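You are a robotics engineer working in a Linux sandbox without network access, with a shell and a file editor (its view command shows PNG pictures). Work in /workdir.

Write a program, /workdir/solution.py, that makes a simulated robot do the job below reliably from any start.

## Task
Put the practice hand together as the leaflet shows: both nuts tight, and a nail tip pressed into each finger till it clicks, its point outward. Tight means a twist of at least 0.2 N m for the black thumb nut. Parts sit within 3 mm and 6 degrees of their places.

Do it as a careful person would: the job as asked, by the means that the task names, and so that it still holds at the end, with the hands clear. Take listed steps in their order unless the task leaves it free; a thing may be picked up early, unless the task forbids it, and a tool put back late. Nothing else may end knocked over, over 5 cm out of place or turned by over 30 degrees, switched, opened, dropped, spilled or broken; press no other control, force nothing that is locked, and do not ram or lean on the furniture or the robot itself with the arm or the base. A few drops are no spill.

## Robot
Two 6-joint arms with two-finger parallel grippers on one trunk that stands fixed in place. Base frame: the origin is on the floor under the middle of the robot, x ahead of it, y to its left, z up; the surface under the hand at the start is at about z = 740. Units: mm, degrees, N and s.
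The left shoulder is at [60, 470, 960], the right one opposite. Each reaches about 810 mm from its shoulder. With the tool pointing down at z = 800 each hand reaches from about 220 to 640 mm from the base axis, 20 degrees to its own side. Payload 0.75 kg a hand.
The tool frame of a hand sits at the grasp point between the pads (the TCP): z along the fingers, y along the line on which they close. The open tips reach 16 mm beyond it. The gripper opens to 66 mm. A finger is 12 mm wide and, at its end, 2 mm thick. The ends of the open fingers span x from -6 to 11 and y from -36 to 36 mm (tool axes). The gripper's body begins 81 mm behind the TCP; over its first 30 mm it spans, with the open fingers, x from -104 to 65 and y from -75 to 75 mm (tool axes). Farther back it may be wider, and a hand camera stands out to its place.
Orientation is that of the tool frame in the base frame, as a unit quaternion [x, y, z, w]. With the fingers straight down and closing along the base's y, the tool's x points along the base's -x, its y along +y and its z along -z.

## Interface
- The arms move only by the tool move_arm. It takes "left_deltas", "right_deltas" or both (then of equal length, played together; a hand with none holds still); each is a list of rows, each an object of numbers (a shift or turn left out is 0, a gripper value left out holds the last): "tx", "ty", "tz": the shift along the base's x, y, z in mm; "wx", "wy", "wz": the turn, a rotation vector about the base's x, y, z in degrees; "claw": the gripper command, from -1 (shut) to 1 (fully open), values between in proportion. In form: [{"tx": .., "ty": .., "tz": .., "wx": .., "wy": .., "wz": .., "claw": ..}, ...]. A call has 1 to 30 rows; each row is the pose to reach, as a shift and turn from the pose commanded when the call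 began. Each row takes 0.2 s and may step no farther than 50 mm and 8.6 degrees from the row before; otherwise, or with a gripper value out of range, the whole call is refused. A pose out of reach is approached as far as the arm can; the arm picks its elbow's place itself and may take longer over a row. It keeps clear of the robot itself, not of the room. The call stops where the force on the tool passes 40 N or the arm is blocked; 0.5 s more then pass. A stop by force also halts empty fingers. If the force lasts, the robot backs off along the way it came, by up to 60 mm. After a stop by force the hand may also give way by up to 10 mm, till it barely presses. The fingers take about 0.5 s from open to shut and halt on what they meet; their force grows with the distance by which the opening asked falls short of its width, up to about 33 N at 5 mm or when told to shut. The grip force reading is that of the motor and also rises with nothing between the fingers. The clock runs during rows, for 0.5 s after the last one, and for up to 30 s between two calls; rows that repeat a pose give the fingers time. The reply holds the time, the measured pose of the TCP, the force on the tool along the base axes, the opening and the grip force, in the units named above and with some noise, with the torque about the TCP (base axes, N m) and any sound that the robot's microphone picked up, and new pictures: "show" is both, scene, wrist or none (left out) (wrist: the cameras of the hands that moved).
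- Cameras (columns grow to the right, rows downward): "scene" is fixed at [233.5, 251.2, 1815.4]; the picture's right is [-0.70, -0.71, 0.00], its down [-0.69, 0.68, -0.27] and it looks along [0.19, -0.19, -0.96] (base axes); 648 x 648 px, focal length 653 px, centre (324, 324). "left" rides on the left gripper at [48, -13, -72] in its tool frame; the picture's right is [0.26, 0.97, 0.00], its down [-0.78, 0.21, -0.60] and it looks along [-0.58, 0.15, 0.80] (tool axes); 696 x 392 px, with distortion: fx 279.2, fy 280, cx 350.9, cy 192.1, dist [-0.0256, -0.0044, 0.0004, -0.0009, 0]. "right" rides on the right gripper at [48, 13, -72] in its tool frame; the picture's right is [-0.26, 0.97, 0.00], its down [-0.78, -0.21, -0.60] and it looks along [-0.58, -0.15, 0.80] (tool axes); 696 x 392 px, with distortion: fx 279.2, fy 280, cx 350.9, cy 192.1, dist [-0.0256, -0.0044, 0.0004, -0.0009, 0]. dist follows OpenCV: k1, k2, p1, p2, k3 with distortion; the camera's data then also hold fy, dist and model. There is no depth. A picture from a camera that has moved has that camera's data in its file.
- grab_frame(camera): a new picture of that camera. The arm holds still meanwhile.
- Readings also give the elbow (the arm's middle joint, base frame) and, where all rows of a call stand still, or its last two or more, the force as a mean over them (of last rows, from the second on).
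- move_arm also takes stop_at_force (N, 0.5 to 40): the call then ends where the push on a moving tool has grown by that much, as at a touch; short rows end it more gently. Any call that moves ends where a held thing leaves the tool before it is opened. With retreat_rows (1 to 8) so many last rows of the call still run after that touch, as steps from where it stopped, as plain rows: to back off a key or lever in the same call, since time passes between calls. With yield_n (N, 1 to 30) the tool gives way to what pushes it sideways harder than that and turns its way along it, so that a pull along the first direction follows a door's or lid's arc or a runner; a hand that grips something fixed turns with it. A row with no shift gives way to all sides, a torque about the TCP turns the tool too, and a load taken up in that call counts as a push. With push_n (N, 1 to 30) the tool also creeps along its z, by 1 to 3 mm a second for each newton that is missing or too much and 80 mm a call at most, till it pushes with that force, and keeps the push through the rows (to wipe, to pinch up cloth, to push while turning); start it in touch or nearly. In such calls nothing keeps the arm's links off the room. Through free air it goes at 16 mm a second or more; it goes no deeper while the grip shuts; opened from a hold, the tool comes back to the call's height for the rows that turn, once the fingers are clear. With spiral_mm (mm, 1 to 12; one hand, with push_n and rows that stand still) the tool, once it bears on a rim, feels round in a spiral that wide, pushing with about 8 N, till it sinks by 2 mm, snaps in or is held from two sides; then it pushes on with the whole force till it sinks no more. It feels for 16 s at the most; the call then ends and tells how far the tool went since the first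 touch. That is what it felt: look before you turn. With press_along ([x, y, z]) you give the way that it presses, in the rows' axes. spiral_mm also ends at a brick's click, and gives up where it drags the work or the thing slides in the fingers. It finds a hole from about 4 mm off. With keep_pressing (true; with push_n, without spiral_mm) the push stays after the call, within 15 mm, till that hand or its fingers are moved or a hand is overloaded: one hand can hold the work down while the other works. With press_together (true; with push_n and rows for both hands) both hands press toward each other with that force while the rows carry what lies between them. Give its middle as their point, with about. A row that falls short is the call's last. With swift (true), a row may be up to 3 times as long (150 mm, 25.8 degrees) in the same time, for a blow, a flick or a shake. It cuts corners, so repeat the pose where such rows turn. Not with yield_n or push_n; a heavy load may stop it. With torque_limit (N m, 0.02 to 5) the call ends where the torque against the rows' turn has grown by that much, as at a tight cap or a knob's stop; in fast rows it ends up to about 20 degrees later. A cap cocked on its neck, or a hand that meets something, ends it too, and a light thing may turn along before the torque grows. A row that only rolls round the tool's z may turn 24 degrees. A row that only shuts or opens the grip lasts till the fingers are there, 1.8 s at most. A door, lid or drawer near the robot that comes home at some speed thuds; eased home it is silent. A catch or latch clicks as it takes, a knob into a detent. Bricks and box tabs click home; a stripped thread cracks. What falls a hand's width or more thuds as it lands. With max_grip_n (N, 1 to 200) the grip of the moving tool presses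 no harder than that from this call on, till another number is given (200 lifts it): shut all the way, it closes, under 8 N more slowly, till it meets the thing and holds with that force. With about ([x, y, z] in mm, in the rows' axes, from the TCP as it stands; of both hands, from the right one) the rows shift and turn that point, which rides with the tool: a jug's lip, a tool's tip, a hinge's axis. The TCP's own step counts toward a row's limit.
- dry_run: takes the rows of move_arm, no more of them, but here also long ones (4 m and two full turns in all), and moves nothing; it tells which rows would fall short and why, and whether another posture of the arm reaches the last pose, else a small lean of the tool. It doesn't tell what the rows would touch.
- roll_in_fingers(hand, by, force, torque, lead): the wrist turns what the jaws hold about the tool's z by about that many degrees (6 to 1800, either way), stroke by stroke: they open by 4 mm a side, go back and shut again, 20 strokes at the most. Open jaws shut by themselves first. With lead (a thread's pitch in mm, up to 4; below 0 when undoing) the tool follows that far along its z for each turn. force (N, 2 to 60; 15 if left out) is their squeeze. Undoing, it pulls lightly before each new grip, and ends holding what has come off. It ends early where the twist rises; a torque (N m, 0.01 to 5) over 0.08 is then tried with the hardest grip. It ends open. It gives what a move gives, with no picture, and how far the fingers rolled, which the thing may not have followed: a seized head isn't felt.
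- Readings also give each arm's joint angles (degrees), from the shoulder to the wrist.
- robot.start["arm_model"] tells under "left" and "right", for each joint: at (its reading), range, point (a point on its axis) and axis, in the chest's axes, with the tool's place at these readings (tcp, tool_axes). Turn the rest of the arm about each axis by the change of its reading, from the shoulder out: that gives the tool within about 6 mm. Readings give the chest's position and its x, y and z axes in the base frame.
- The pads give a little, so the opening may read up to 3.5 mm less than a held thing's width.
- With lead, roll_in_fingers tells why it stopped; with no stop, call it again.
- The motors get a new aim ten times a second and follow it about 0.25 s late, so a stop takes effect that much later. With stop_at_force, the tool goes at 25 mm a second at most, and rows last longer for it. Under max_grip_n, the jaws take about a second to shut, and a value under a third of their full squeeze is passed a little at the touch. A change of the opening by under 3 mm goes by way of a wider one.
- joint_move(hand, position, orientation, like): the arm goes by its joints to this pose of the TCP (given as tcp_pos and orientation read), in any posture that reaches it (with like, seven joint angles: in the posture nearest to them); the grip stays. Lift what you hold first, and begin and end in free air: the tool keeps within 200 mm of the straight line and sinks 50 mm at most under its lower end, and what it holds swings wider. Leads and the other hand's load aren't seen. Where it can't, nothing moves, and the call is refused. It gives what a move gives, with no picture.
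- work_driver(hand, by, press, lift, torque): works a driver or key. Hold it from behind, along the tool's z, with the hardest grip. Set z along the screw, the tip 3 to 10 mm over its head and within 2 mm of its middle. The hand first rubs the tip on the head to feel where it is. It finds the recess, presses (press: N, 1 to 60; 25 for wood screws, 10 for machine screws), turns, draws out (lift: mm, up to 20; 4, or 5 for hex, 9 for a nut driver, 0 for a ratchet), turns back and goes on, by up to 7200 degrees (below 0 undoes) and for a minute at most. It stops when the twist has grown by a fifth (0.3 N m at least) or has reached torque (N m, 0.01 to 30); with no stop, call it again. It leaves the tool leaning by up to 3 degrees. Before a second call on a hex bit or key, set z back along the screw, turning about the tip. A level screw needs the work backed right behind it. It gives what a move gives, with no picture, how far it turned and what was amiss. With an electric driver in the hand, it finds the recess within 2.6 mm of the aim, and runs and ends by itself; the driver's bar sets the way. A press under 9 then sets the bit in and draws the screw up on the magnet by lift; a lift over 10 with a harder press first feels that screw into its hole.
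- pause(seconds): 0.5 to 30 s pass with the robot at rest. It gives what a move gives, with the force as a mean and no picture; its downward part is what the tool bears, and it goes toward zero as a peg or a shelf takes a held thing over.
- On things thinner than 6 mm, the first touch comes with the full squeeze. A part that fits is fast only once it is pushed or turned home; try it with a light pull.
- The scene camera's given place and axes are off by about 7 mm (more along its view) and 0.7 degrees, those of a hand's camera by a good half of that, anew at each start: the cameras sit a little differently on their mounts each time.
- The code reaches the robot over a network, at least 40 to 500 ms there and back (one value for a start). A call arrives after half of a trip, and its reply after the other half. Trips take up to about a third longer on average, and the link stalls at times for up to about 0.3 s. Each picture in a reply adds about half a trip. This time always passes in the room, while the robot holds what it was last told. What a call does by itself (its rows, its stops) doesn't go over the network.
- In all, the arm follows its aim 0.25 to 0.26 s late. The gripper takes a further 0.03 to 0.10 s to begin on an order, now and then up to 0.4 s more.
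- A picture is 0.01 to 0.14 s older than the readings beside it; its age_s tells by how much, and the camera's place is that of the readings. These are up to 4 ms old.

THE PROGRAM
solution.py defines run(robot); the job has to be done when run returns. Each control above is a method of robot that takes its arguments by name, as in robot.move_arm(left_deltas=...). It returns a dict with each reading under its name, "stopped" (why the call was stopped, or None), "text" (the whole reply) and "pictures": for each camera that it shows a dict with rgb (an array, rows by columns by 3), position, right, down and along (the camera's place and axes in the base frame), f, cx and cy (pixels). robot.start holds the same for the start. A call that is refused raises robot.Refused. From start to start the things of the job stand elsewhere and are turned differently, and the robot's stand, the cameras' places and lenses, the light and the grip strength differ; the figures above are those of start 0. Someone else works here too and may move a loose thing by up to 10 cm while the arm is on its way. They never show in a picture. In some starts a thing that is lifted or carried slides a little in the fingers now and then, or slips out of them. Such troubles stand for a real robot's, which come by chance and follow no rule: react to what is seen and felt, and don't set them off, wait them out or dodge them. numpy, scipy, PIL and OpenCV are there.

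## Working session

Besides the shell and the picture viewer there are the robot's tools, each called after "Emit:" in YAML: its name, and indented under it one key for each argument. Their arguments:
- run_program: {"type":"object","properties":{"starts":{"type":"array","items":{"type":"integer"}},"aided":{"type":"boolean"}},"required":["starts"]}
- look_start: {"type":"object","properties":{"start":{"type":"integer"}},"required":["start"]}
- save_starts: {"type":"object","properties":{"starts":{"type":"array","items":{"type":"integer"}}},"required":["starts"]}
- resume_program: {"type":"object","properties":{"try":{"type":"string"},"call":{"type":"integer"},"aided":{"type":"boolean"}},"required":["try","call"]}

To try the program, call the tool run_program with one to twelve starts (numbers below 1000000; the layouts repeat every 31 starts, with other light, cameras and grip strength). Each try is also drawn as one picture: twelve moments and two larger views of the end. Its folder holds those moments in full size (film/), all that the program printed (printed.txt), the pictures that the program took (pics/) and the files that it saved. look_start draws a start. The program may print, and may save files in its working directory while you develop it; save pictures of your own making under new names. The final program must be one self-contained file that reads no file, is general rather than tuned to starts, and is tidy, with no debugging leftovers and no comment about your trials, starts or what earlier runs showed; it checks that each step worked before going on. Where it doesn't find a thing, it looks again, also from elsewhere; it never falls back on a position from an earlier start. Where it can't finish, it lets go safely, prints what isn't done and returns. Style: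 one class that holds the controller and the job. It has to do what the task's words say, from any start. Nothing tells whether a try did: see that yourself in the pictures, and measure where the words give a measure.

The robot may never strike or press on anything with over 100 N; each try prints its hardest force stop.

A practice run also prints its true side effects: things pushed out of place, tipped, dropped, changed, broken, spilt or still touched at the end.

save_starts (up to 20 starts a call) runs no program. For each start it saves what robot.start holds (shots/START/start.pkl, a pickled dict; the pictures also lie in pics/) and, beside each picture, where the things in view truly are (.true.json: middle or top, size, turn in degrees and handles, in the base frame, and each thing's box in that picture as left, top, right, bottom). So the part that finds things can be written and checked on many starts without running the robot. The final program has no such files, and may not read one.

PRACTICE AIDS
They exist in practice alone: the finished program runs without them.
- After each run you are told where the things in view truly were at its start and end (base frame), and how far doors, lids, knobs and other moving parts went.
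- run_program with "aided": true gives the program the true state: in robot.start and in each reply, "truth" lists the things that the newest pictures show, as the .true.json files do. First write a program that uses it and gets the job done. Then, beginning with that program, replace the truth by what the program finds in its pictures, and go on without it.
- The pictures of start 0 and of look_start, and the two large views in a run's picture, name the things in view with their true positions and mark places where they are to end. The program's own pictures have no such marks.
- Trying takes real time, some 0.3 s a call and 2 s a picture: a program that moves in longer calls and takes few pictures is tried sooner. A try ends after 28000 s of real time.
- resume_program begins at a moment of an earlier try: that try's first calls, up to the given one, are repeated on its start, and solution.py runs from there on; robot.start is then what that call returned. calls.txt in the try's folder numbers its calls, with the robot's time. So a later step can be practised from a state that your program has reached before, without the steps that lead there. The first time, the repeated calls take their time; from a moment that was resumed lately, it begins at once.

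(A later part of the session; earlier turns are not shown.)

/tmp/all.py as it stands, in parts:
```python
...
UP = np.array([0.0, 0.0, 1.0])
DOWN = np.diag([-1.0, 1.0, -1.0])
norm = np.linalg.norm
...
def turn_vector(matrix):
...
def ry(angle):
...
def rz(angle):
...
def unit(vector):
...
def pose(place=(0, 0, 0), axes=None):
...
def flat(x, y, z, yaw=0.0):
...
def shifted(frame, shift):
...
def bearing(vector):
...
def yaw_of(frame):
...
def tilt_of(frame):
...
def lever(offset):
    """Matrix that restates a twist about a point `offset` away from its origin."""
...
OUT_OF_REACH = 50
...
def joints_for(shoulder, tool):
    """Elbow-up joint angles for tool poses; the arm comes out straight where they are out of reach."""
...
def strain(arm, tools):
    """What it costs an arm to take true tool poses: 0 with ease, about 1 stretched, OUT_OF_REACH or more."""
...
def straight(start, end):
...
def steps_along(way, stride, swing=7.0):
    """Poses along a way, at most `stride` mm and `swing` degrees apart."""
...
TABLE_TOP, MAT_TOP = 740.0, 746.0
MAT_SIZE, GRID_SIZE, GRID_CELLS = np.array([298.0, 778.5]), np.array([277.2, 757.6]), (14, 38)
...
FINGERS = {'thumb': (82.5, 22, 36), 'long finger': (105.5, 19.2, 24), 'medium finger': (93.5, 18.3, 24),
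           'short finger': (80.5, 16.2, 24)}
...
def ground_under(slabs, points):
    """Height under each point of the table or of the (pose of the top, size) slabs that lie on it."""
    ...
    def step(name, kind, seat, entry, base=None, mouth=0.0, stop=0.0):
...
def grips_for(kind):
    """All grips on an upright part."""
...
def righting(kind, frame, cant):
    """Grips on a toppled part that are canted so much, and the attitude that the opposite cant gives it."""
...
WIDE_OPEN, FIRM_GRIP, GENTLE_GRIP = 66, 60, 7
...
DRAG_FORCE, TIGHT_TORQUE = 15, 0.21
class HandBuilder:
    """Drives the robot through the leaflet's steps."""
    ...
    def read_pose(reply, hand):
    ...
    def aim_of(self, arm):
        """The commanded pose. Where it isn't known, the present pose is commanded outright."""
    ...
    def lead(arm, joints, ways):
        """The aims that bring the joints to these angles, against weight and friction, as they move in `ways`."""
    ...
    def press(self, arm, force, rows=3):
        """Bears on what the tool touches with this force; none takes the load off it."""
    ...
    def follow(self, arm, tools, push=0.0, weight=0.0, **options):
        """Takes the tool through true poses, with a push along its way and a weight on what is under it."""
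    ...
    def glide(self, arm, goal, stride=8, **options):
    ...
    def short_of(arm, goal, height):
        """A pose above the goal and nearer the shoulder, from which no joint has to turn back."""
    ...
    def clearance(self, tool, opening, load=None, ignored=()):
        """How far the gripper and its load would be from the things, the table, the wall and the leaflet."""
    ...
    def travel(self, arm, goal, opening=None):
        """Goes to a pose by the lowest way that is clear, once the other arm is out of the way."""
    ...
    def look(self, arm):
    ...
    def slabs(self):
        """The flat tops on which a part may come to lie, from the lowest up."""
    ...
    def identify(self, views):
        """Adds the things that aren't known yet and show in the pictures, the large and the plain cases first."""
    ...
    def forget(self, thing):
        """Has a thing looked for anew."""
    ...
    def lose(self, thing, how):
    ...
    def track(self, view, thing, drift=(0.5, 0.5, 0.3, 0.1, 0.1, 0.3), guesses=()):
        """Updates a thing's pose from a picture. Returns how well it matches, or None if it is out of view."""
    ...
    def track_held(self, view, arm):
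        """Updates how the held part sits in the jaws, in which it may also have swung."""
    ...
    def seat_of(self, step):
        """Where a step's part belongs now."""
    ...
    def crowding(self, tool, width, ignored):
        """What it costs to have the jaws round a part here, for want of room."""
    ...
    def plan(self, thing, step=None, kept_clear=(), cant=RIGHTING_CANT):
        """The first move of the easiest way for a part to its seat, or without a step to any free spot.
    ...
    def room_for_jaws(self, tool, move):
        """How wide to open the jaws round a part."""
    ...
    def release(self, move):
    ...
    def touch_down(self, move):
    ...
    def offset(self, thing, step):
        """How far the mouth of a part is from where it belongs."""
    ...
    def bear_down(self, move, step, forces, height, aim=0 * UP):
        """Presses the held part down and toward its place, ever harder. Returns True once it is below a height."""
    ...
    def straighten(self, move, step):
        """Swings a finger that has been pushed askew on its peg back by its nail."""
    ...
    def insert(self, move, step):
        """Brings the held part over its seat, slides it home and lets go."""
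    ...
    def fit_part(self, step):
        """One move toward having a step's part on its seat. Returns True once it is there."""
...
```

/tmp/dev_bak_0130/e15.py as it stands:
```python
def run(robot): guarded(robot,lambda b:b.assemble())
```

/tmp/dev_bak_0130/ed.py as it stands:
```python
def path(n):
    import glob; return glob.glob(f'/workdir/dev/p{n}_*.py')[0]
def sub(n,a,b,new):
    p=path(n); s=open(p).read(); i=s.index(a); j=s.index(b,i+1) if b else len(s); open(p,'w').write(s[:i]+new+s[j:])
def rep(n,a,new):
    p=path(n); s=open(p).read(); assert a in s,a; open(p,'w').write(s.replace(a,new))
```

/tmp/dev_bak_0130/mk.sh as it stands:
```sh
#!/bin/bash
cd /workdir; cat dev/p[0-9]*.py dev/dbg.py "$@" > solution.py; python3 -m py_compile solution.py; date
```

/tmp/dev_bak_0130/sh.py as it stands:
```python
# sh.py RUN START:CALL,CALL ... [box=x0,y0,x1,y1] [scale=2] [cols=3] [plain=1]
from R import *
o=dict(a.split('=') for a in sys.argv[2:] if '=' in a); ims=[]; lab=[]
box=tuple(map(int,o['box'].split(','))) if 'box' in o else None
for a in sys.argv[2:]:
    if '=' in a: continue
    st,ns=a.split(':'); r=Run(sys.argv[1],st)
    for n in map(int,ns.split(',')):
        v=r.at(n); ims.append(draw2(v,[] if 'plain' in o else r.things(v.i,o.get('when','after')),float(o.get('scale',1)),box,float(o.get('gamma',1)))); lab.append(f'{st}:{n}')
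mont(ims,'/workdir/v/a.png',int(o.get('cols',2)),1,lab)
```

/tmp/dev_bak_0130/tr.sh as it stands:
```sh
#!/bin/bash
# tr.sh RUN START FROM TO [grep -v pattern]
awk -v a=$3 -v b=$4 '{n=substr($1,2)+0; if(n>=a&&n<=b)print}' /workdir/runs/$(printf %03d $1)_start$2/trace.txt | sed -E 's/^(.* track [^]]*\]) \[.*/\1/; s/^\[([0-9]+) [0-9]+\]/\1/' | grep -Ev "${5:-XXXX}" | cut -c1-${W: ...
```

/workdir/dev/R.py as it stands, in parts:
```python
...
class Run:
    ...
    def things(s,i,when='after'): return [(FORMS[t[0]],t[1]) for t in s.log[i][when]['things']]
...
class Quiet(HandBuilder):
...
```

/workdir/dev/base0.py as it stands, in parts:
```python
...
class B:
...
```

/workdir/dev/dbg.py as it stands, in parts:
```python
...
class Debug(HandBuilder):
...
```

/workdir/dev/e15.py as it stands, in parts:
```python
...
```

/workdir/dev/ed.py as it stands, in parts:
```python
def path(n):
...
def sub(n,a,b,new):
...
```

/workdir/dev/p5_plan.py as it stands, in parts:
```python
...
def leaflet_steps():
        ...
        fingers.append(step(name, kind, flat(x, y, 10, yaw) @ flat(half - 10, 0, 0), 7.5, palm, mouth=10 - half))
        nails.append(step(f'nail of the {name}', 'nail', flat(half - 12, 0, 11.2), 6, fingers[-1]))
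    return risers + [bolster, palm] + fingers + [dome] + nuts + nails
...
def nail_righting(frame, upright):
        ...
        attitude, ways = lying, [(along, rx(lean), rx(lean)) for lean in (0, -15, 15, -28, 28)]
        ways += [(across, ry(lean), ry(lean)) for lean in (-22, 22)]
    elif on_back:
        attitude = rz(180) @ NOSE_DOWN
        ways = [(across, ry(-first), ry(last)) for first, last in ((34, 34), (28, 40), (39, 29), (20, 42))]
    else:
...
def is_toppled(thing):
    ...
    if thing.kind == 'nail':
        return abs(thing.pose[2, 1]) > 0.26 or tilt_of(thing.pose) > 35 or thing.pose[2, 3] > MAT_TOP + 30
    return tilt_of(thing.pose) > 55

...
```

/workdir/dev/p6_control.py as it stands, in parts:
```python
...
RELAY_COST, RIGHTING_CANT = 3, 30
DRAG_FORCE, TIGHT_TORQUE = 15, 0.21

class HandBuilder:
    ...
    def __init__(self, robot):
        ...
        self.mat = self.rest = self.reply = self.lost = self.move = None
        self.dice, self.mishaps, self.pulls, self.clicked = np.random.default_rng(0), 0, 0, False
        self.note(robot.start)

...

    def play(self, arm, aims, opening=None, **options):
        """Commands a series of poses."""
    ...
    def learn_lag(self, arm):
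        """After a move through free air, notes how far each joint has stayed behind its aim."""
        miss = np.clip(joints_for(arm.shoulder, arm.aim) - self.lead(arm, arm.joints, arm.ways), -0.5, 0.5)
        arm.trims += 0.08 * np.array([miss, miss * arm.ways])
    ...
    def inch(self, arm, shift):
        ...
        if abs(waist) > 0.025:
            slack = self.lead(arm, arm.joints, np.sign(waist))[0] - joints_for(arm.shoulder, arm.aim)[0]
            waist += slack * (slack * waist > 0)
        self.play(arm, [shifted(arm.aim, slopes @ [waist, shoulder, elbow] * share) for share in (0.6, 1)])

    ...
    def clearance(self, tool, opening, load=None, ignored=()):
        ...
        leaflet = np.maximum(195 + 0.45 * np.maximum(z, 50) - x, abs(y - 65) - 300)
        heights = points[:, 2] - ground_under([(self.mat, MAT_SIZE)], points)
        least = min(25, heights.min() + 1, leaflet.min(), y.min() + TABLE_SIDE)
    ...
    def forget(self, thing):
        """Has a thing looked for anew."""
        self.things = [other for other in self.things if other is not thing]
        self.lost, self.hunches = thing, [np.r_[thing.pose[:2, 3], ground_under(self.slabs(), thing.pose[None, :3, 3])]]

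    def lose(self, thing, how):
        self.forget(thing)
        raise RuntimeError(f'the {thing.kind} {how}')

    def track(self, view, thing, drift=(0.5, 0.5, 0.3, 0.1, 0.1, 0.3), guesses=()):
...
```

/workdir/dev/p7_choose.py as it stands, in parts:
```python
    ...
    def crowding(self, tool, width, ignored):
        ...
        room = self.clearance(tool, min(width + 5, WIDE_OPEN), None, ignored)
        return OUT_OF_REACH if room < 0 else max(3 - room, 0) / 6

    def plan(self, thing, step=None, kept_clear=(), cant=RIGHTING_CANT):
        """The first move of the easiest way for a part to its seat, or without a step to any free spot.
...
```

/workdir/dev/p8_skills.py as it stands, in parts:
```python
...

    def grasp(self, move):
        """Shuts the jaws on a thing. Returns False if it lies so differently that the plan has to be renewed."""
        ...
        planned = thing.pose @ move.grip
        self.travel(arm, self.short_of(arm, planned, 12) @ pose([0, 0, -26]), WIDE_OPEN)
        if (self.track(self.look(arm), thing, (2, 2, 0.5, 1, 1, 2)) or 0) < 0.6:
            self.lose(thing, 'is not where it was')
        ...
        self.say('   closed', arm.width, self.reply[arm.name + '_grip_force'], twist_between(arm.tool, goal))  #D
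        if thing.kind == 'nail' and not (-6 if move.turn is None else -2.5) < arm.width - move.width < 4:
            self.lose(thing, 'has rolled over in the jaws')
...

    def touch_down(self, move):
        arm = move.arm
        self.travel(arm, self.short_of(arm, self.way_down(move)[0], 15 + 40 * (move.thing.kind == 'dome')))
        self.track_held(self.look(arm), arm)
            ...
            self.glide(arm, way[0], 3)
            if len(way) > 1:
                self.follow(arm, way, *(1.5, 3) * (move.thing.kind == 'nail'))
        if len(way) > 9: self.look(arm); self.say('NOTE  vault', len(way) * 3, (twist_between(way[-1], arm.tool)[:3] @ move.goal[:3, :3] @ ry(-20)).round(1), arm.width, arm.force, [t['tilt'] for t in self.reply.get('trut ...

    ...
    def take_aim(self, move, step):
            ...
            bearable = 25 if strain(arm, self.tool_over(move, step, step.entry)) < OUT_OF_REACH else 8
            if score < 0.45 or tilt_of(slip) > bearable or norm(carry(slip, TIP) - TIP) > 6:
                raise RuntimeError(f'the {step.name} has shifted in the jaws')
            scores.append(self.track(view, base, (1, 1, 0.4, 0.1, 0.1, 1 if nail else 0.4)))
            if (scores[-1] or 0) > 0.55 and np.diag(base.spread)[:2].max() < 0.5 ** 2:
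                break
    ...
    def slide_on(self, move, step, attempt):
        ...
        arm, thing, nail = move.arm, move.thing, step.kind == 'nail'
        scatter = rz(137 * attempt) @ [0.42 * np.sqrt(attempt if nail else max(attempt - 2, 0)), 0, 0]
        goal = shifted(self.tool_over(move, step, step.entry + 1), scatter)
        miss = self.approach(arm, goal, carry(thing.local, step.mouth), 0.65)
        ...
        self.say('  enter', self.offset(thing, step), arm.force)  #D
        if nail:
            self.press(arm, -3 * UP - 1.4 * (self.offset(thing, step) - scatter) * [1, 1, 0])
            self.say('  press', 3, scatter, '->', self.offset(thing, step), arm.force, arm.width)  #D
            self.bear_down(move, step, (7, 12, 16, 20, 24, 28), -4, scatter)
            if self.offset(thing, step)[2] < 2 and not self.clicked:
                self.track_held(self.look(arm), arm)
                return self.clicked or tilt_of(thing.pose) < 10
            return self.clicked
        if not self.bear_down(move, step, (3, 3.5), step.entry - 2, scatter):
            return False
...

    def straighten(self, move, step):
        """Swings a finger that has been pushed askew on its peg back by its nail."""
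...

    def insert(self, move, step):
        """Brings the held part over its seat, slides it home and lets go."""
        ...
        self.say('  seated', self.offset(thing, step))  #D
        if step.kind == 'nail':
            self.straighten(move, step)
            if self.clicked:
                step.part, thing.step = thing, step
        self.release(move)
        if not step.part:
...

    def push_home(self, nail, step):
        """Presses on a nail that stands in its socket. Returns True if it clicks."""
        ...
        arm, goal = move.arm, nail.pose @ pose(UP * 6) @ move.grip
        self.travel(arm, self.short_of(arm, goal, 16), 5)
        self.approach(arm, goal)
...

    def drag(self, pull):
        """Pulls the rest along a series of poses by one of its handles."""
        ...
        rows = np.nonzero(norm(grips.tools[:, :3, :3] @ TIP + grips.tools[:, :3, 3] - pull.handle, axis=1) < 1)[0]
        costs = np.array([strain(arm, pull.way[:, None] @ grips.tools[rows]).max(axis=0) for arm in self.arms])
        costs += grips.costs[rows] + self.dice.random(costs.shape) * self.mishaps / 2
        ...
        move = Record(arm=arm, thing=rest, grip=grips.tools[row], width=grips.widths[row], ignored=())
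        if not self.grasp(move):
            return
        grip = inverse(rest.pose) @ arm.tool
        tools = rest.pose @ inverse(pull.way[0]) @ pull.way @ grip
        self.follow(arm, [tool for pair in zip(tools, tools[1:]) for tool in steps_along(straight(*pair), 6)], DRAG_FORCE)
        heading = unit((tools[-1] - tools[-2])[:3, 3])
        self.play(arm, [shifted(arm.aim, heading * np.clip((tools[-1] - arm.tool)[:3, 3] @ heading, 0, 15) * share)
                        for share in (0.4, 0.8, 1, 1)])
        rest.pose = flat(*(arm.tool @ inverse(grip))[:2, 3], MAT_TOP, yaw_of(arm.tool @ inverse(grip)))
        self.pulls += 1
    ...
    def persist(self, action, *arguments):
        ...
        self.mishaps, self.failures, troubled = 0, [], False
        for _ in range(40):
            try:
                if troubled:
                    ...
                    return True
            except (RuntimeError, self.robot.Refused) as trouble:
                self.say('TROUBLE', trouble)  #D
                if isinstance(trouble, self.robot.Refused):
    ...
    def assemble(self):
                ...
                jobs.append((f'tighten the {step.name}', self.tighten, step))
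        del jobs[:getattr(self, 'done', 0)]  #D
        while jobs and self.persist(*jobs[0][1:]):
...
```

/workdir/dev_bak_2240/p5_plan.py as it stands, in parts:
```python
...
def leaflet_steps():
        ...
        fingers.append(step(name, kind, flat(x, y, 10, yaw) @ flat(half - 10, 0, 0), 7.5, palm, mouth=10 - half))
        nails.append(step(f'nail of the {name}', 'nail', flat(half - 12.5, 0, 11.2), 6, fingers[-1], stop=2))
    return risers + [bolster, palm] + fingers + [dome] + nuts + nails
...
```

View /workdir/v/a.png

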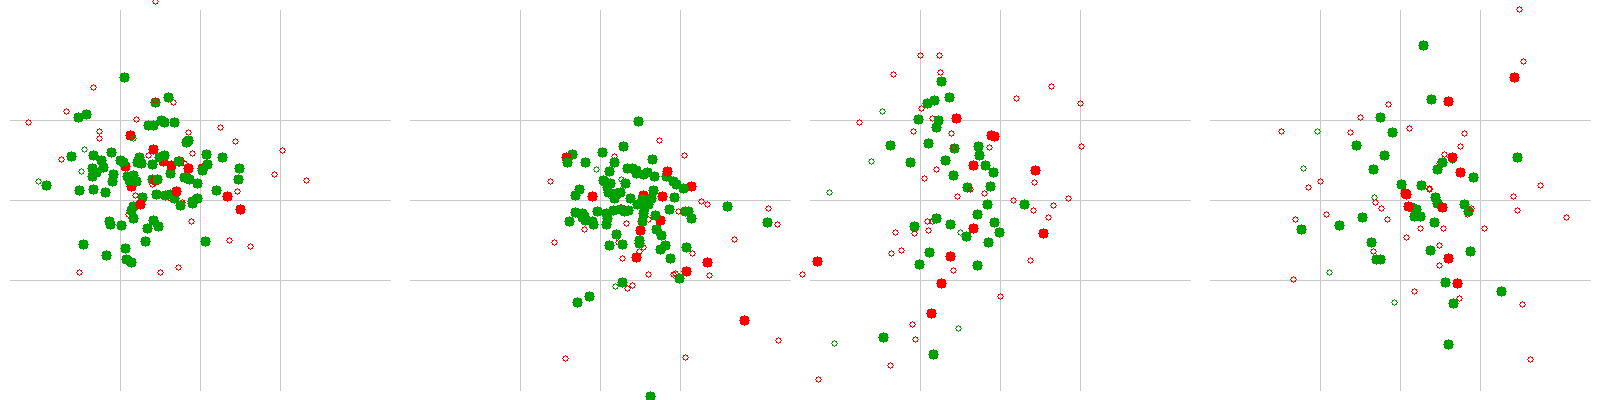

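```bash
cd /workdir/dev; python3 - <<'EOF'
from R import *
import re
v=[]
for run in (28,29,32):
  for d in sorted(glob.glob(f'/workdir/runs/{run:03d}_start*')):
    T=open(d+'/trace.txt').read().split('\n'); L=pickle.load(open(d+'/log.pkl','rb'))['log']; mv=''
    for l in T:
        if 'MOVE' in l: mv=l
        if 'closed' in l and 'MOVE nail' in mv and 'relay' not in mv:
            c=int(l[1:].split()[0]); h='left' if 'left' in mv else 'right'
            if 'max_grip_n' in L[c-2]['kw']: continue
            a,b=[HandBuilder.read_pose(L[i]['reply'],h) for i in (c-2,c-1)]
            v.append((round(float(carry(inverse(a)@b,TIP)[1]),1),L[c-1]['reply'][h+'_gripper_width']))
v.sort(); print(len(v),v[:8],v[-8:])
EOF
sed -n '/^def fit/,/^def best_views/p' p2_vision.py | head -90; sed -n '/^def finger_shape/,/^$/p' p3_models.py; sed -n '/^def loose/,/^$/p;/^def lever/,/^$/p;/^def both/,/^$/p' p0_geom.py p2_vision.py
```

```text
151 [(-1.4, 12.6), (-1.2, 12.8), (-1.0, 0.0), (-1.0, 12.6), (-0.9, 12.6), (-0.9, 12.6), (-0.9, 12.8), (-0.9, 12.8)] [(1.1, 12.8), (1.2, 13.0), (1.3, 12.6), (1.4, 12.1), (1.4, 12.2), (1.5, 9.2), (1.5, 12.8), (2.2, 0.0)]
def fit(views, form, prior, spread, others=(), spans=(10, 4, 2.5)):
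    """Fits a body to pictures. `spread` is the covariance of the prior pose's twist."""
    frame, stiffness = prior, np.linalg.inv(spread)
    for span in spans:
        seen = [(view, outline(view, form, frame, list(others))) for view in views]
        seen = [(view, find_edges(view, marks, span)) for view, marks in seen if marks]
        if not seen:
            return Record(pose=prior, spread=spread, score=0.0, count=0)
        for width in span * np.array([0.9, 0.6, 0.45, 0.35]):
            terms = [equations(view, marks, frame, frame[:3, 3], width) for view, marks in seen]
            certainty, pull = map(sum, zip(*terms))
            frame = twisted(frame, np.linalg.solve(certainty + stiffness,
                                                   pull + stiffness @ twist_between(frame, prior)))
    miss, tint, plain = (np.concatenate([getattr(marks, name) for _, marks in seen])
                         for name in ('miss', 'tint', 'plain'))
    # Edges between two dark faces count only in a light that shows them.
    score = max(np.average(1 / (1 + (miss / 1.2) ** 4), weights=weights / np.sqrt(np.bincount(tint)[tint]))
                for weights in (plain, np.maximum(plain, 0.4)))
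    return Record(pose=frame, spread=np.linalg.inv(certainty + stiffness), count=len(miss), score=score)


def loose(*sigmas):
    return np.diag(np.square(sigmas, dtype=float))


def lens_maps(picture):
    """Where each pixel of the undistorted picture lies in the raw one."""
    height, width = picture['rgb'].shape[:2]
    focal, cx, cy = picture['f'], picture['cx'], picture['cy']
    raw = np.array([[focal, 0, cx], [0, picture.get('fy', focal), cy], [0, 0, 1]])
    ideal = np.array([[focal, 0, cx], [0, focal, cy], [0, 0, 1]])
    bend = np.array(picture.get('dist', np.zeros(5)), float)
    return cv2.initUndistortRectifyMap(raw, bend, None, ideal, (width, height), cv2.CV_32FC1)


def camera_pose(picture):
    left, _, right = np.linalg.svd(np.array([picture['right'], picture['down'], picture['along']], float).T)
    return pose(picture['position'], left @ right)


def white_balance(rgb):
    """Channel gains that make the table and the other greyish things grey."""
    colours = cv2.blur(rgb.astype(np.float32), (5, 5))[::4, ::4].reshape(-1, 3) + 1
    colours = colours[(colours[:, 1] > 90) & (colours.max(axis=1) < 235)]
    cast_of = np.log(colours / colours[:, 1:2])
    middle = np.array([0.05, 0, -0.1])
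    for radius in (0.2, 0.1, 0.06):
        near = norm(cast_of - middle, axis=1) < radius
        if near.any():
            middle = np.median(cast_of[near], axis=0)
    return np.exp(-middle).astype(np.float32)


def make_view(picture, maps, gains):
    raw = picture['rgb'].astype(np.float32)
    rgb = raw * (1 + (gains - 1) * np.minimum((255 - raw.min(axis=2, keepdims=True)) / 20, 1))
    red, green, blue = np.moveaxis(rgb, 2, 0)
    clipped = raw[..., 0] > 250
    red[clipped] = np.maximum(red, green * (green / (blue + 1)) ** 1.4)[clipped]
    rgb = cv2.remap(rgb, *maps, cv2.INTER_CUBIC)
    clear = np.zeros(rgb.shape[:2], np.float32)
    clear[3:-3, 3:-3] = 1
    return Record(rgb=cv2.GaussianBlur(rgb, (0, 0), 0.6), clear=clear, pose=camera_pose(picture),
                  focal=float(picture['f']), centre=np.array([picture['cx'], picture['cy']]) - 0.5)


def finger_shape(length, width, tang):
    root, tip, bed = -length / 2, length / 2, 0.93 * width
    return shape((SKIN, np.vstack([section(root + tang, width, 0, 17.8), section(tip - 25, bed, 0, 14),
                                   section(tip - 22.5, bed, 0, 11.2)])),
                 (SKIN, np.vstack([section(tip - 24, bed, 0, 11.2), section(tip - 9, 0.98 * bed, 0, 11.2),
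                                   section(tip - 3, 0.78 * bed, 0.4, 11.1), section(tip, 0.38 * bed, 0.8, 11.1)])),
                 (WHITE, prism(oblong(tang + 1, 13.2, root + (tang + 1) / 2), 0, 8.1)),
                 hole(oblong(12.4, 4.3, root + 10), 8.1), hole(oblong(8.2, 3.0, tip - 12.5), 11.2))

def lever(offset):
    """Matrix that restates a twist about a point `offset` away from its origin."""
    result = np.eye(6)
    result[:3, 3:] = np.cross(np.eye(3), offset).T * RAD
    return result

def both(axes):
    """Matrix that restates a twist given in `axes` in base axes."""
    return np.kron(np.eye(2), axes[:3, :3])

def loose(*sigmas):
    return np.diag(np.square(sigmas, dtype=float))
```

```bash
cd /workdir/dev; cp -r /workdir/dev /tmp/dev_bak_0240; python3 - <<'EOF'
from ed import *
rep(6,"joints_for(arm.shoulder, arm.aim) - self.lead(arm, arm.joints, arm.ways), -0.5, 0.5)","self.joint_aims(arm) - self.lead(arm, arm.joints, arm.ways), -0.5, 0.5)")
rep(6,"""    def play(self, arm""","""    def joint_aims(self, arm):
        return joints_for(arm.shoulder, self.aim_of(arm))

    def play(self, arm""")
rep(6,"joints_for(arm.shoulder, arm.aim)[0]","self.joint_aims(arm)[0]")
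rep(6,"[shifted(arm.aim, slopes @","[shifted(self.aim_of(arm), slopes @")
rep(8,"""        self.follow(arm, [tool for pair in zip(tools, tools[1:]) for tool in steps_along(straight(*pair), 6)], DRAG_FORCE)
        heading = unit((tools[-1] - tools[-2])[:3, 3])
        self.play(arm, [shifted(arm.aim, heading * np.clip((tools[-1] - arm.tool)[:3, 3] @ heading, 0, 15) * share)
                        for share in (0.4, 0.8, 1, 1)])
""","""        way = [tool for pair in zip(tools, tools[1:]) for tool in steps_along(straight(*pair), 6)]
        self.follow(arm, way, DRAG_FORCE)
        heading = unit((tools[-1] - tools[-2])[:3, 3])
        behind = heading * np.clip((tools[-1] - arm.tool)[:3, 3] @ heading, 0, 15)
        self.play(arm, [shifted(self.aim_of(arm), behind * share) for share in (0.4, 0.8, 1, 1)])
""")
rep(5,"flat(half - 12, 0, 11.2)","flat(half - 12.5, 0, 11.2)")
rep(8,"(-6 if move.turn is None else -2.5)","(-6 if move.turn is None else -1.65)")
rep(8,"""            if len(way) > 1:
                self.follow(arm, way, *(1.5, 3) * (move.thing.kind == 'nail'))
""","""            if len(way) > 1:
                self.follow(arm, way, push=1.5 * nail, weight=3 * nail)
""")
rep(8,"""    def touch_down(self, move):
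        arm = move.arm
""","""    def touch_down(self, move):
        arm, nail = move.arm, move.thing.kind == 'nail'
""")
# nail pressing
sub(8,"        if nail:\n            self.press(arm, -3 * UP","        if not self.bear_down(move, step, (3, 3.5)","""        if nail:
            return self.snap_in(move, step, scatter, attempt > 3)
""")
rep(8,"""        scatter = rz(137 * attempt) @ [0.42 * np.sqrt(attempt if nail else max(attempt - 2, 0)), 0, 0]
""","""        scatter = 0.45 * np.sqrt(attempt if nail else max(attempt - 2, 0))
        scatter *= rz(yaw_of(self.seat_of(step)) + 43 + 137 * attempt)[:, 0]
""")
sub(8,"    def straighten(","    def insert(",'''    def snap_in(self, move, step, aim, insistent):
        """Presses the held nail into its socket. Returns True if it has clicked, or gone all but home."""
        arm, nail = move.arm, move.thing
        self.press(arm, -3 * UP - 1.4 * (self.offset(nail, step) - aim) * [1, 1, 0])
        self.say('  press', 3, aim, '->', self.offset(nail, step), arm.force, arm.width)  #D
        for force in (7, 12, 16, 20, 24, 28):
            if force <= 20 or insistent or self.offset(nail, step)[2] < 2.5:
                self.bear_down(move, step, (force,), -4, aim)
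            if arm.width < nail.width - 1 and not self.clicked:
                raise RuntimeError(f'the {step.name} has rolled over in the jaws')
        if self.clicked or self.offset(nail, step)[2] > 2:
            return self.clicked
        self.track_held(self.look(arm), arm)
        return self.clicked or tilt_of(nail.pose) < 10 and self.offset(nail, step)[2] < 1.2

''')
rep(8,"""        if step.kind == 'nail':
            self.straighten(move, step)
            if self.clicked:
                step.part, thing.step = thing, step
""","""        if step.kind == 'nail' and self.clicked:
            step.part, thing.step = thing, step
""")
rep(8,"""            if score < 0.45 or tilt_of(slip) > bearable or norm(carry(slip, TIP) - TIP) > 6:
""","""            crept = carry(slip, TIP) - TIP
            if score < 0.45 or tilt_of(slip) > bearable or norm(crept) > 6 or nail and crept[2] < -2.3:
""")
rep(8,"""            scores.append(self.track(view, base, (1, 1, 0.4, 0.1, 0.1, 1 if nail else 0.4)))
""","""            if nail:
                swing = lever(base.pose[:3, :3] @ -step.base.mouth)[:, 5] * FINGER_PLAY
                base.spread = base.spread + np.outer(swing, swing)
            self.say('   crept', crept)  #D
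            scores.append(self.track(view, base, (1, 1, 0.4, 0.1, 0.1, 0.4)))
""")
rep(6,"DRAG_FORCE, TIGHT_TORQUE = 15, 0.21","DRAG_FORCE, TIGHT_TORQUE, FINGER_PLAY = 15, 0.21, 2.5")
rep(8,"""    def drag(self, pull):""",'''    def true_up(self, step):
        """Looks whether a nail is still on, and swings its finger back if that has been pushed askew on its peg.

        Returns True once it lies true.
        """
        if not self.fit_part(step):
            return False
        nail, finger = step.part, step.base.part
        move = self.plan(nail, step)
        if move.cost >= OUT_OF_REACH:
            return True
        arm, move.grip, move.width, move.turn = move.arm, pose([-2, 0, -5]) @ move.grip, FINGERS[finger.kind][1], None
        self.travel(arm, self.poised(move), WIDE_OPEN)
        view = self.look(arm)
        self.track(view, self.rest, (1, 1, 0.4, 0.1, 0.1, 0.4))
        if (self.track(view, nail, (2, 2, 0.5, 1, 1, 2)) or 0) < 0.6:
            self.lose(nail, 'has come off')
        peg = self.seat_of(step.base) @ pose(step.base.mouth)
        angle = bearing((inverse(peg) @ nail.pose)[:3, 3])
        back = peg @ flat(0, 0, 0, -angle) @ inverse(peg)
        finger.pose = inverse(back) @ self.seat_of(step.base)
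        self.say('NOTE askew', step.base.name, round(angle, 1))  #D
        if abs(angle) < 1.6 + self.rounds / 3:
            return True
        if self.grasp(move):
            self.glide(arm, back @ nail.pose @ move.grip, 1.5)
            nail.pose = arm.tool @ inverse(move.grip)
            self.say('NOTE  swung', round(bearing((inverse(peg) @ nail.pose)[:3, 3]), 1), arm.width)  #D
            self.release(move)
        return False

    def drag(self, pull):''')
rep(8,"""        self.travel(arm, self.short_of(arm, planned, 12) @ pose([0, 0, -26]), WIDE_OPEN)
""","""        self.travel(arm, self.poised(move), WIDE_OPEN)
""")
rep(8,"""    def grasp(self, move):""",'''    def poised(self, move):
        """The pose from which the hand takes a last look at what it is about to grip."""
        return self.short_of(move.arm, move.thing.pose @ move.grip, 12) @ pose([0, 0, -26])

    def grasp(self, move):''')
rep(8,"        for _ in range(40):\n            try:","        for self.rounds in range(40):\n            try:")
rep(6,"        self.dice, self.mishaps, self.pulls, self.clicked = np.random.default_rng(0), 0, 0, False\n","        self.mishaps = self.rounds = self.pulls = 0\n        self.dice, self.clicked = np.random.default_rng(0), False\n")
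rep(8,"""        del jobs[:getattr""","""        jobs += [(f'true up the {step.base.name}', self.true_up, step) for step in self.steps if step.kind == 'nail']
        del jobs[:getattr""")
sub(6,"        self.things = [other for other in self.things if other is not thing]\n","    def lose(","""        self.things = [other for other in self.things if other is not thing]
        if thing.step:
            thing.step.part = thing.step = None
        self.lost = thing
        self.hunches = [np.r_[thing.pose[:2, 3], ground_under(self.slabs(), thing.pose[None, :3, 3])]]

""")
EOF
grep -n "lose(\|forget(" p*.py; python3 - <<'EOF'
from R import *
print(lever(np.array([30.,0,0]))[:,5])
EOF
```

```text
p6_control.py:62:                self.lose(thing, 'slipped out of the jaws')
p6_control.py:411:    def forget(self, thing):
p6_control.py:419:    def lose(self, thing, how):
p6_control.py:420:        self.forget(thing)
p8_skills.py:22:            self.lose(thing, 'is not where it was')
p8_skills.py:36:            self.lose(thing, 'has rolled over in the jaws')
p8_skills.py:81:            self.forget(thing)
p8_skills.py:83:            self.lose(thing, 'does not lie as it was put down')
p8_skills.py:143:            self.lose(self.rest, 'is not where it was')
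p8_skills.py:248:            self.lose(thing, 'is not on its seat')
p8_skills.py:252:            self.lose(move.thing, 'is out of reach')
p8_skills.py:279:            self.lose(nail, 'has come off')
p8_skills.py:328:            self.lose(rest, 'did not follow the pull')
p8_skills.py:345:            self.lose(self.rest, 'is not where it was')
p8_skills.py:446:                self.forget(self.move.thing)
[0.   0.52 0.   0.   0.   1.  ]
```

```bash
cd /workdir/dev; cat t41.py | head -30; cat t19.py | head -20; python3 - <<'EOF'
from ed import *
rep(7,"""    def plan(self, thing""",'''    def easiest_grip(self, thing, way, tools, costs, width, ignored):
        """The arm and the grip that best follow a thing through a series of poses."""
        costs = costs + np.array([strain(arm, way[:, None] @ tools).max(axis=0) for arm in self.arms])
        costs += self.dice.random(costs.shape) * self.mishaps / 2
        cost, hand, row = min((costs[hand, row] + self.crowding(way[0] @ tools[row], width, ignored), hand, row)
                              for hand, row in zip(*np.divmod(np.argsort(costs, axis=None)[:25], len(tools))))
        return Record(cost=cost, arm=self.arms[hand], thing=thing, grip=tools[row], width=width, ignored=ignored,
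                      turn=None)

    def plan(self, thing''')
sub(8,"        costs = np.array([strain(arm, pull.way[:, None]","        if not self.grasp(move):\n            return\n","""        move = self.easiest_grip(rest, pull.way, grips.tools[rows], grips.costs[rows], grips.widths[rows[0]], ())
        arm = move.arm
        self.say('MOVE rest', round(move.cost, 1), arm.name, pull.handle, len(pull.way) - 1, self.where(pull.way[-1]))  #D
        if move.cost >= OUT_OF_REACH:
            raise RuntimeError('the rest cannot be pulled nearer')
""")
sub(8,"    def push_home(","        self.travel(arm, self.short_of(arm, goal, 16), 5)",'''    def at_fingertip(self, nail, step, shift, width):
        """How to bring the jaws to a point near a nail that is on its finger."""
        grips = grips_for('nail')
        return self.easiest_grip(nail, nail.pose[None], pose(shift) @ grips.tools, grips.costs, width,
                                 [nail, step.base.part])

    def push_home(self, nail, step):
        """Presses on a nail that stands in its socket. Returns True if it clicks."""
        move = self.at_fingertip(nail, step, 6 * UP, 0)
        if move.cost >= OUT_OF_REACH:
            return False
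        arm, goal = move.arm, nail.pose @ move.grip
''')
sub(8,"        move = self.plan(nail, step)\n        if move.cost >= OUT_OF_REACH:\n            return True","        self.travel(arm, self.poised(move), WIDE_OPEN)\n        view","""        move = self.at_fingertip(nail, step, (-2, 0, -5), 0.93 * FINGERS[finger.kind][1])
        if move.cost >= OUT_OF_REACH:
            move = self.at_fingertip(nail, step, 0 * UP, 14)
        arm = move.arm
""")
rep(5,"""        return abs(thing.pose[2, 1]) > 0.26 or tilt_of(thing.pose) > 35 or thing.pose[2, 3] > MAT_TOP + 30
""","""        tilt, height = tilt_of(thing.pose), thing.pose[2, 3] - MAT_TOP
        return abs(thing.pose[2, 1]) > 0.26 or height > 30 or abs(tilt - 20.5) > 5 and (tilt > 15 or abs(height - 12) > 2)
""")
rep(5,"""        ways += [(across, ry(lean), ry(lean)) for lean in (-22, 22)]
""","""        ways += [(across, ry(lean), ry(lean)) for lean in (-22, 22)]
        ways += [(((x, 0, 2), 0, 3, TIP + rise * UP), ry(lean), ry(lean)) for lean in (-25, 25)
                 for x, rise in ((14, -1), (5, 3.5)) if abs(frame[2, 1]) > 0.8]
""")
EOF
```

```text
from t19 import *
r=Run(30,1015); b=load(r,74); t=[t for t in b.things if t.kind=='nail'][-1]
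step=Record(name='nail',kind='nail',base=Record(part=b.rest),seat=inverse(b.rest.pose)@b.mat@HOLDER_PLACES[0]@pose(UP*40),entry=6)
P=flat(*t.pose[:2,3],746,yaw_of(t.pose))
for A in FALLEN_NAIL[:4]:
    t.pose=P@grounded(t.form,A); t0=time.time(); m=b.plan(t,step)
    if m.cost<OUT_OF_REACH:
        t.local=inverse(m.grip); w=b.way_down(m)
        print(round(m.cost,1),m.arm.name,m.width,round(180-tilt_of(t.pose@m.grip)),round(180-tilt_of(m.goal@m.landing)),len(w),(w[0]-w[-1])[:3,3].round(1),b.where(m.goal),round(time.time()-t0,1))
    else: print('no')
t.pose=P@grounded(t.form,FALLEN_NAIL[1]); g,a=righting('nail',t.pose,30); print(b.where(t.pose))
for T in g.tools: print(round(float(strain(b.arms[1],t.pose@T)),1),round(b.clearance(t.pose@T,19,None,[t]),1),end=' | ')
# offline re-identify: t19.py RUN START STATE_CALL view calls...
from R import *
import io,time
exec(open('/workdir/dev/dbg.py').read().split('class Pk(')[1].join(['class Pk(','']).split('class Debug')[0])
def load(r,n):
    b=object.__new__(Quiet); b.__dict__.update(Upk(io.BytesIO(r.log[n-r.first-1]['blob'])).load()); b.__dict__.setdefault('lost',None); b.__dict__.setdefault('failures',[]); return b
if __name__=='__main__':
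    a=list(map(int,sys.argv[1:])); r=Run(a[0],a[1]); b=load(r,a[2]); vs=[r.view(i) for i in r.idx if a[2]<=i+r.first<a[3]]
    print(len(vs),[k for k in FORMS if b.lacking(k)]); t=time.time(); b.identify(vs); print(round(time.time()-t,1),np.round(b.hunches[:3]))
    mont([draw2(v,b.bodies()) for v in vs[:4]],'/workdir/v/a.png',2,1)
```

```bash
cd /workdir/dev; python3 - <<'EOF'
from ed import *
sub(8,"        if thing.kind == 'nail' and not (-6 if","        return True\n\n    def lift","""        least = move.width - (1.65 if thing.kind == 'nail' and move.turn is not None else 6)
        if not max(least, 0.6) < arm.width < move.width + 4:
            if thing.kind == 'nail' and not thing.step:
                self.forget(thing)
            raise RuntimeError(f'the {thing.kind} is not properly in the jaws')
""")
EOF
python3 - <<'EOF'
from t19 import *
r=Run(32,131); b=load(r,807); vs=[r.view(i) for i in r.idx if 807<=i<815]; b.identify(vs)
t=b.things[-1]; step=b.steps[-1]; print(t.pose[:3,:3].round(2))
m=b.plan(t,step); print(m.cost, m.cost<50 and (m.arm.name,m.width,carry(m.grip,TIP)))
g,a=righting('nail',t.pose,0)
for T,w in zip(g.tools,g.widths): print(w,round(float(strain(b.arms[1],t.pose@T)),1),round(b.clearance(t.pose@T,w+5,None,[t]),1),end=' | ')
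print()
r=Run(32,134); b=load(r,len(r.log)-3)
for s in b.steps[-5:]:
    m=b.at_fingertip(s.part,s,(-2,0,-5),0.93*FINGERS[s.base.kind][1]); T=s.part.pose@m.grip; print(s.name,round(m.cost,1),m.arm.name,b.room_for_jaws(T,m),turn_vector(m.grip[:3,:3]@DOWN).round(), b.at_fingertip(s.part,s,6*UP,0).cost)
EOF
tail -5 /workdir/runs/032_start134/calls.txt | cut -c1-100; cat res.py
```

```text
found nail 0.87 [397.6 -38.6 793.7 -71.5 66.6]
[[ 0.32  0.37 -0.87]
 [-0.95  0.14 -0.28]
 [ 0.02  0.92  0.4 ]]
1.877929133892971 ('right', np.float64(3.0), array([6.55, 2.88, 3.25]))
28.5 0.0 -2.7 | 28.5 0.2 -2.7 | 28.5 52.1 -2.4 | 28.5 1.7 -2.7 | 28.5 0.1 -2.7 | 28.5 0.2 -2.7 | 28.5 59.6 -3.5 | 28.5 59.0 -2.0 | 28.5 0.1 -2.7 | 28.5 0.2 -2.7 | 14.0 52.1 -4.2 | 14.0 52.6 -4.1 | 14.0 0.1 -4.1 | 14.0 0.1 -4.2 | 3.0 1.8 -1.4 | 3.0 52.3 -1.4 | 3.0 53.2 -1.3 | 3.0 54.0 -1.2 | 3.0 0.1 -0.7 | 3.0 0.1 -0.8 | 3.0 0.1 -0.1 | 3.0 0.1 0.0 | 
nail of the thumb 0.1 left 40.46 [  0.   0. 180.] 0.10186674815342142
nail of the index finger 0.0 right 32.019000000000005 [  0.   0. 180.] 0.006213741330225934
nail of the middle finger 0.0 right 25.856 [  0.   0. 180.] 0.012278099331894776
nail of the ring finger 0.2 right 23.019000000000002 [  0.   0. 180.] 0.022338454398745683
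nail of the little finger 0.2 right 35.066 [  0.   0. 180.] 0.2064490334069269
795 1304.7 s move_arm
796 1305.7 s move_arm
797 1307.7 s move_arm
798 1308.6 s move_arm
799 1313.9 s move_arm
# usage: res.py RUN START CALL  -> appends the saved state to solution.py
import sys,pickle,zlib,base64
sys.path.insert(0,'/workdir/dev')
from L import rundir
d=pickle.load(open(rundir(sys.argv[1],sys.argv[2])+'/log.pkl','rb')); n=int(sys.argv[3])
blob=d['log'][n-d['first']-1]['blob']
open('/workdir/solution.py','a').write('\nRESUME=%r\n'%base64.b85encode(zlib.compress(pickle.dumps((n,d['start'],blob,d['log'][n-d['first']-1]['aims'])))))
```

```bash
cd /workdir/dev; python3 - <<'EOF'
from ed import *
rep(7,"OUT_OF_REACH if room < 0 else","OUT_OF_REACH if room < -self.mishaps / 4 else")
rep(7,"costs += self.dice.random(costs.shape) * self.mishaps / 2\n","costs += self.dice.random(costs.shape) * self.mishaps / 2 + [[0.4 * arm.parked] for arm in self.arms]\n")
rep(8,"except (RuntimeError, self.robot.Refused) as trouble:\n                self.say('TROUBLE', trouble)  #D","except Exception as trouble:\n                self.say('TROUBLE', trouble, *[__import__('traceback').format_exc()[-400:]] * (type(trouble) is not RuntimeError))  #D")
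EOF
bash tb.sh 32; W=140 bash tr.sh 32 125 251 330 "approach|press"; python3 t18.py 3 2>&1 | tail -3 | cut -c1-200; bash mk.sh dev/e15.py
```

```text
122: 194 riser slipped out of the jaws; 354 thumb is not where it was; 486 medium finger slipped out of the jaws; 537 ring finger has shifted in the jaws
124: 236 palm is not where it was; 805 nail of the thumb has shifted in the jaws
125: 265 jaws did not get round the medium finger; 281 index finger has shifted in the jaws; 292 medium finger does not lie as it was put down
129: 
131: 151 riser is not where it was; 685 nail is not on its seat; 703 nail has rolled over in the jaws; 807 nail is not on its seat; 815 nail is out of reach x12
132: 
134: 
136: 
137: 
139: 179 medium finger slipped out of the jaws
140: 
178: 954 nail of the little finger does not go on
251 track thumb 0.87 106 [0. -0.01 -0.1 -0.08 -0.2 -0.02]
251 in [-0.42 -0.69 0.88] [-0.02 0.11 -0.15] [-2.7 -9. 1.9] 11.8
251 seated [-0.42 -0.69 0.88]
256 track rest 0.91 91 [-0.29 -0.12 -0.15 -0.01 -0.05 -0.]
256 final 0.91 [-0.04 -0.35 -0.08 0.65 0.39 -0.02]
256 MOVE index finger 2.9 right [-36.75 0. 3.5] [39. -0. 176.] [316.8 11. 785.3 -133.2 0.1] 
258 track medium finger 0.82 158 [0.58 -0.11 -0.48 0.64 -0.42 0.47]
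265 TROUBLE the jaws did not get round the medium finger
267 MOVE index finger 3.4 right [-40.75 0. 3.5] [0. 31. 0.] [316.8 11. 785.3 -133.2 0.1] 
270 track medium finger 0.89 202 [0.19 1.1 -0.22 -1.11 0.53 -0.24]
277 closed 11.6 32.8 [-4.46 0.06 -1.9 -0.24 1.25 -0.02]
281 track medium finger 0.51 78 [2.17 -0.32 18.34 -15.74 19.57 -3.28]
281 TROUBLE the index finger has shifted in the jaws
284 track medium finger 0.74 64 [1.74 3.97 9.73 -13.9 5.69 0.02]
287 NOTE vault 42 [-2.1 0.1 2.4] 9.7 [3.4 3. -1.] [0, 0, 0]
292 track medium finger 0.44 188 [-2.44 2.27 0.97 -1.31 1.01 -8.07]
292 TROUBLE the medium finger does not lie as it was put down
300 found medium finger 0.75 [345.1 -171.3 754.7 -96.4 77.9]
300 MOVE index finger 0.8 right [14.75 1.41 7.63] [0. -73. 164.] [581.1 -473. 742. -149.9 17.9] relay
302 track medium finger 0.9 204 [0.31 0.03 -0.32 -0.39 -0.19 0.34]
307 closed 17.7 33.2 [0.32 0.02 -0.34 -0.04 0.03 0.09]
310 track medium finger 0.79 137 [0.04 -0.27 0.14 0.56 1.74 0.58]
316 track medium finger 0.91 200 [1.91 -1.36 -0.7 -0.19 -0.09 1.98]
316 MOVE index finger 1.3 right [-36.75 0. 3.5] [16. -0. 179.] [316.8 11. 785.3 -133.2 0.1] 
318 track medium finger 0.9 173 [-0.45 0.37 -0.36 -0.8 -0.53 0.35]
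324 closed 11.8 33.2 [0.21 -0.92 -0.32 0.35 0.56 -0.63]
327 track medium finger 0.74 139 [2.69 1.81 -2.86 1.24 0.18 0.72]
327 track palm 0.6 72 [0.51 0.33 0.26 0.03 -0.1 0.37]
3 [ -89.   21. -100.] ~pal0 P10 P5 ~nut0 P10 =1.9 7s ringer6> 14s
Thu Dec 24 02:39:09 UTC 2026
```

```bash
cd /workdir/dev; W=190 bash tr.sh 32 125 258 277 | grep approach; python3 sh.py 32 125:258,270 cols=2
```

```text
265 approach [4.2 0.4 -6.3] [0.4 0.1 -5.] [-0.9 0. -4.9] [-1.3 0.2 -4.9] [-1.5 0.2 -4.7] [-0.6 0.1 0.5]
276 approach [4.1 -0.1 -7.8] [-0.4 -0.2 -4.7] [-2. -0. -3.4] [-2.4 -0.1 -2.7] [-1.5 -0.2 0.] [-0.2 0.4 0.4]
```

View /workdir/v/a.png

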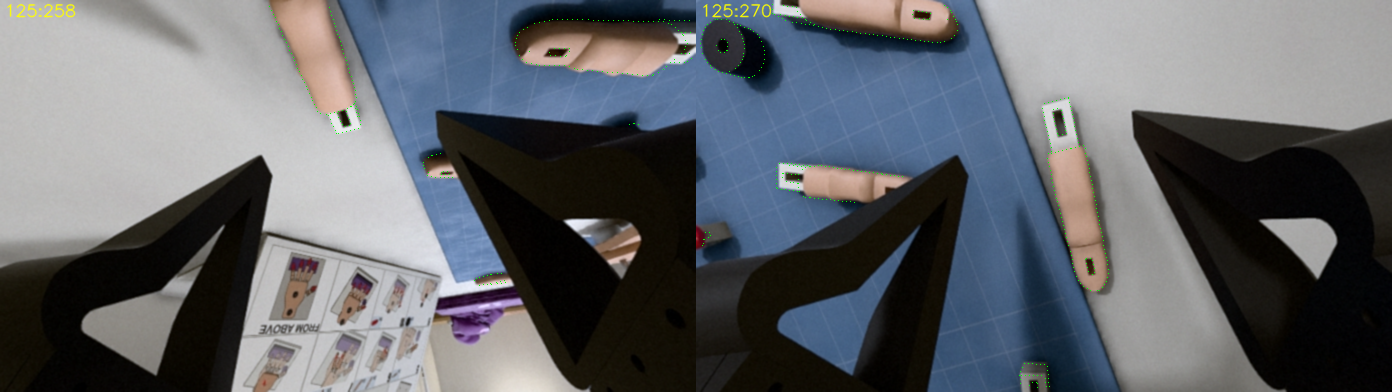

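```bash
cd /workdir/dev; python3 - <<'EOF'
from ed import *
rep(6,"heights = points[:, 2] - ground_under([(self.mat, MAT_SIZE)], points)","heights = points[:, 2] - ground_under([(self.mat, MAT_SIZE + 6)], points)")
EOF
bash mk.sh dev/e15.py
```

```text
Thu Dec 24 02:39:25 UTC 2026
```

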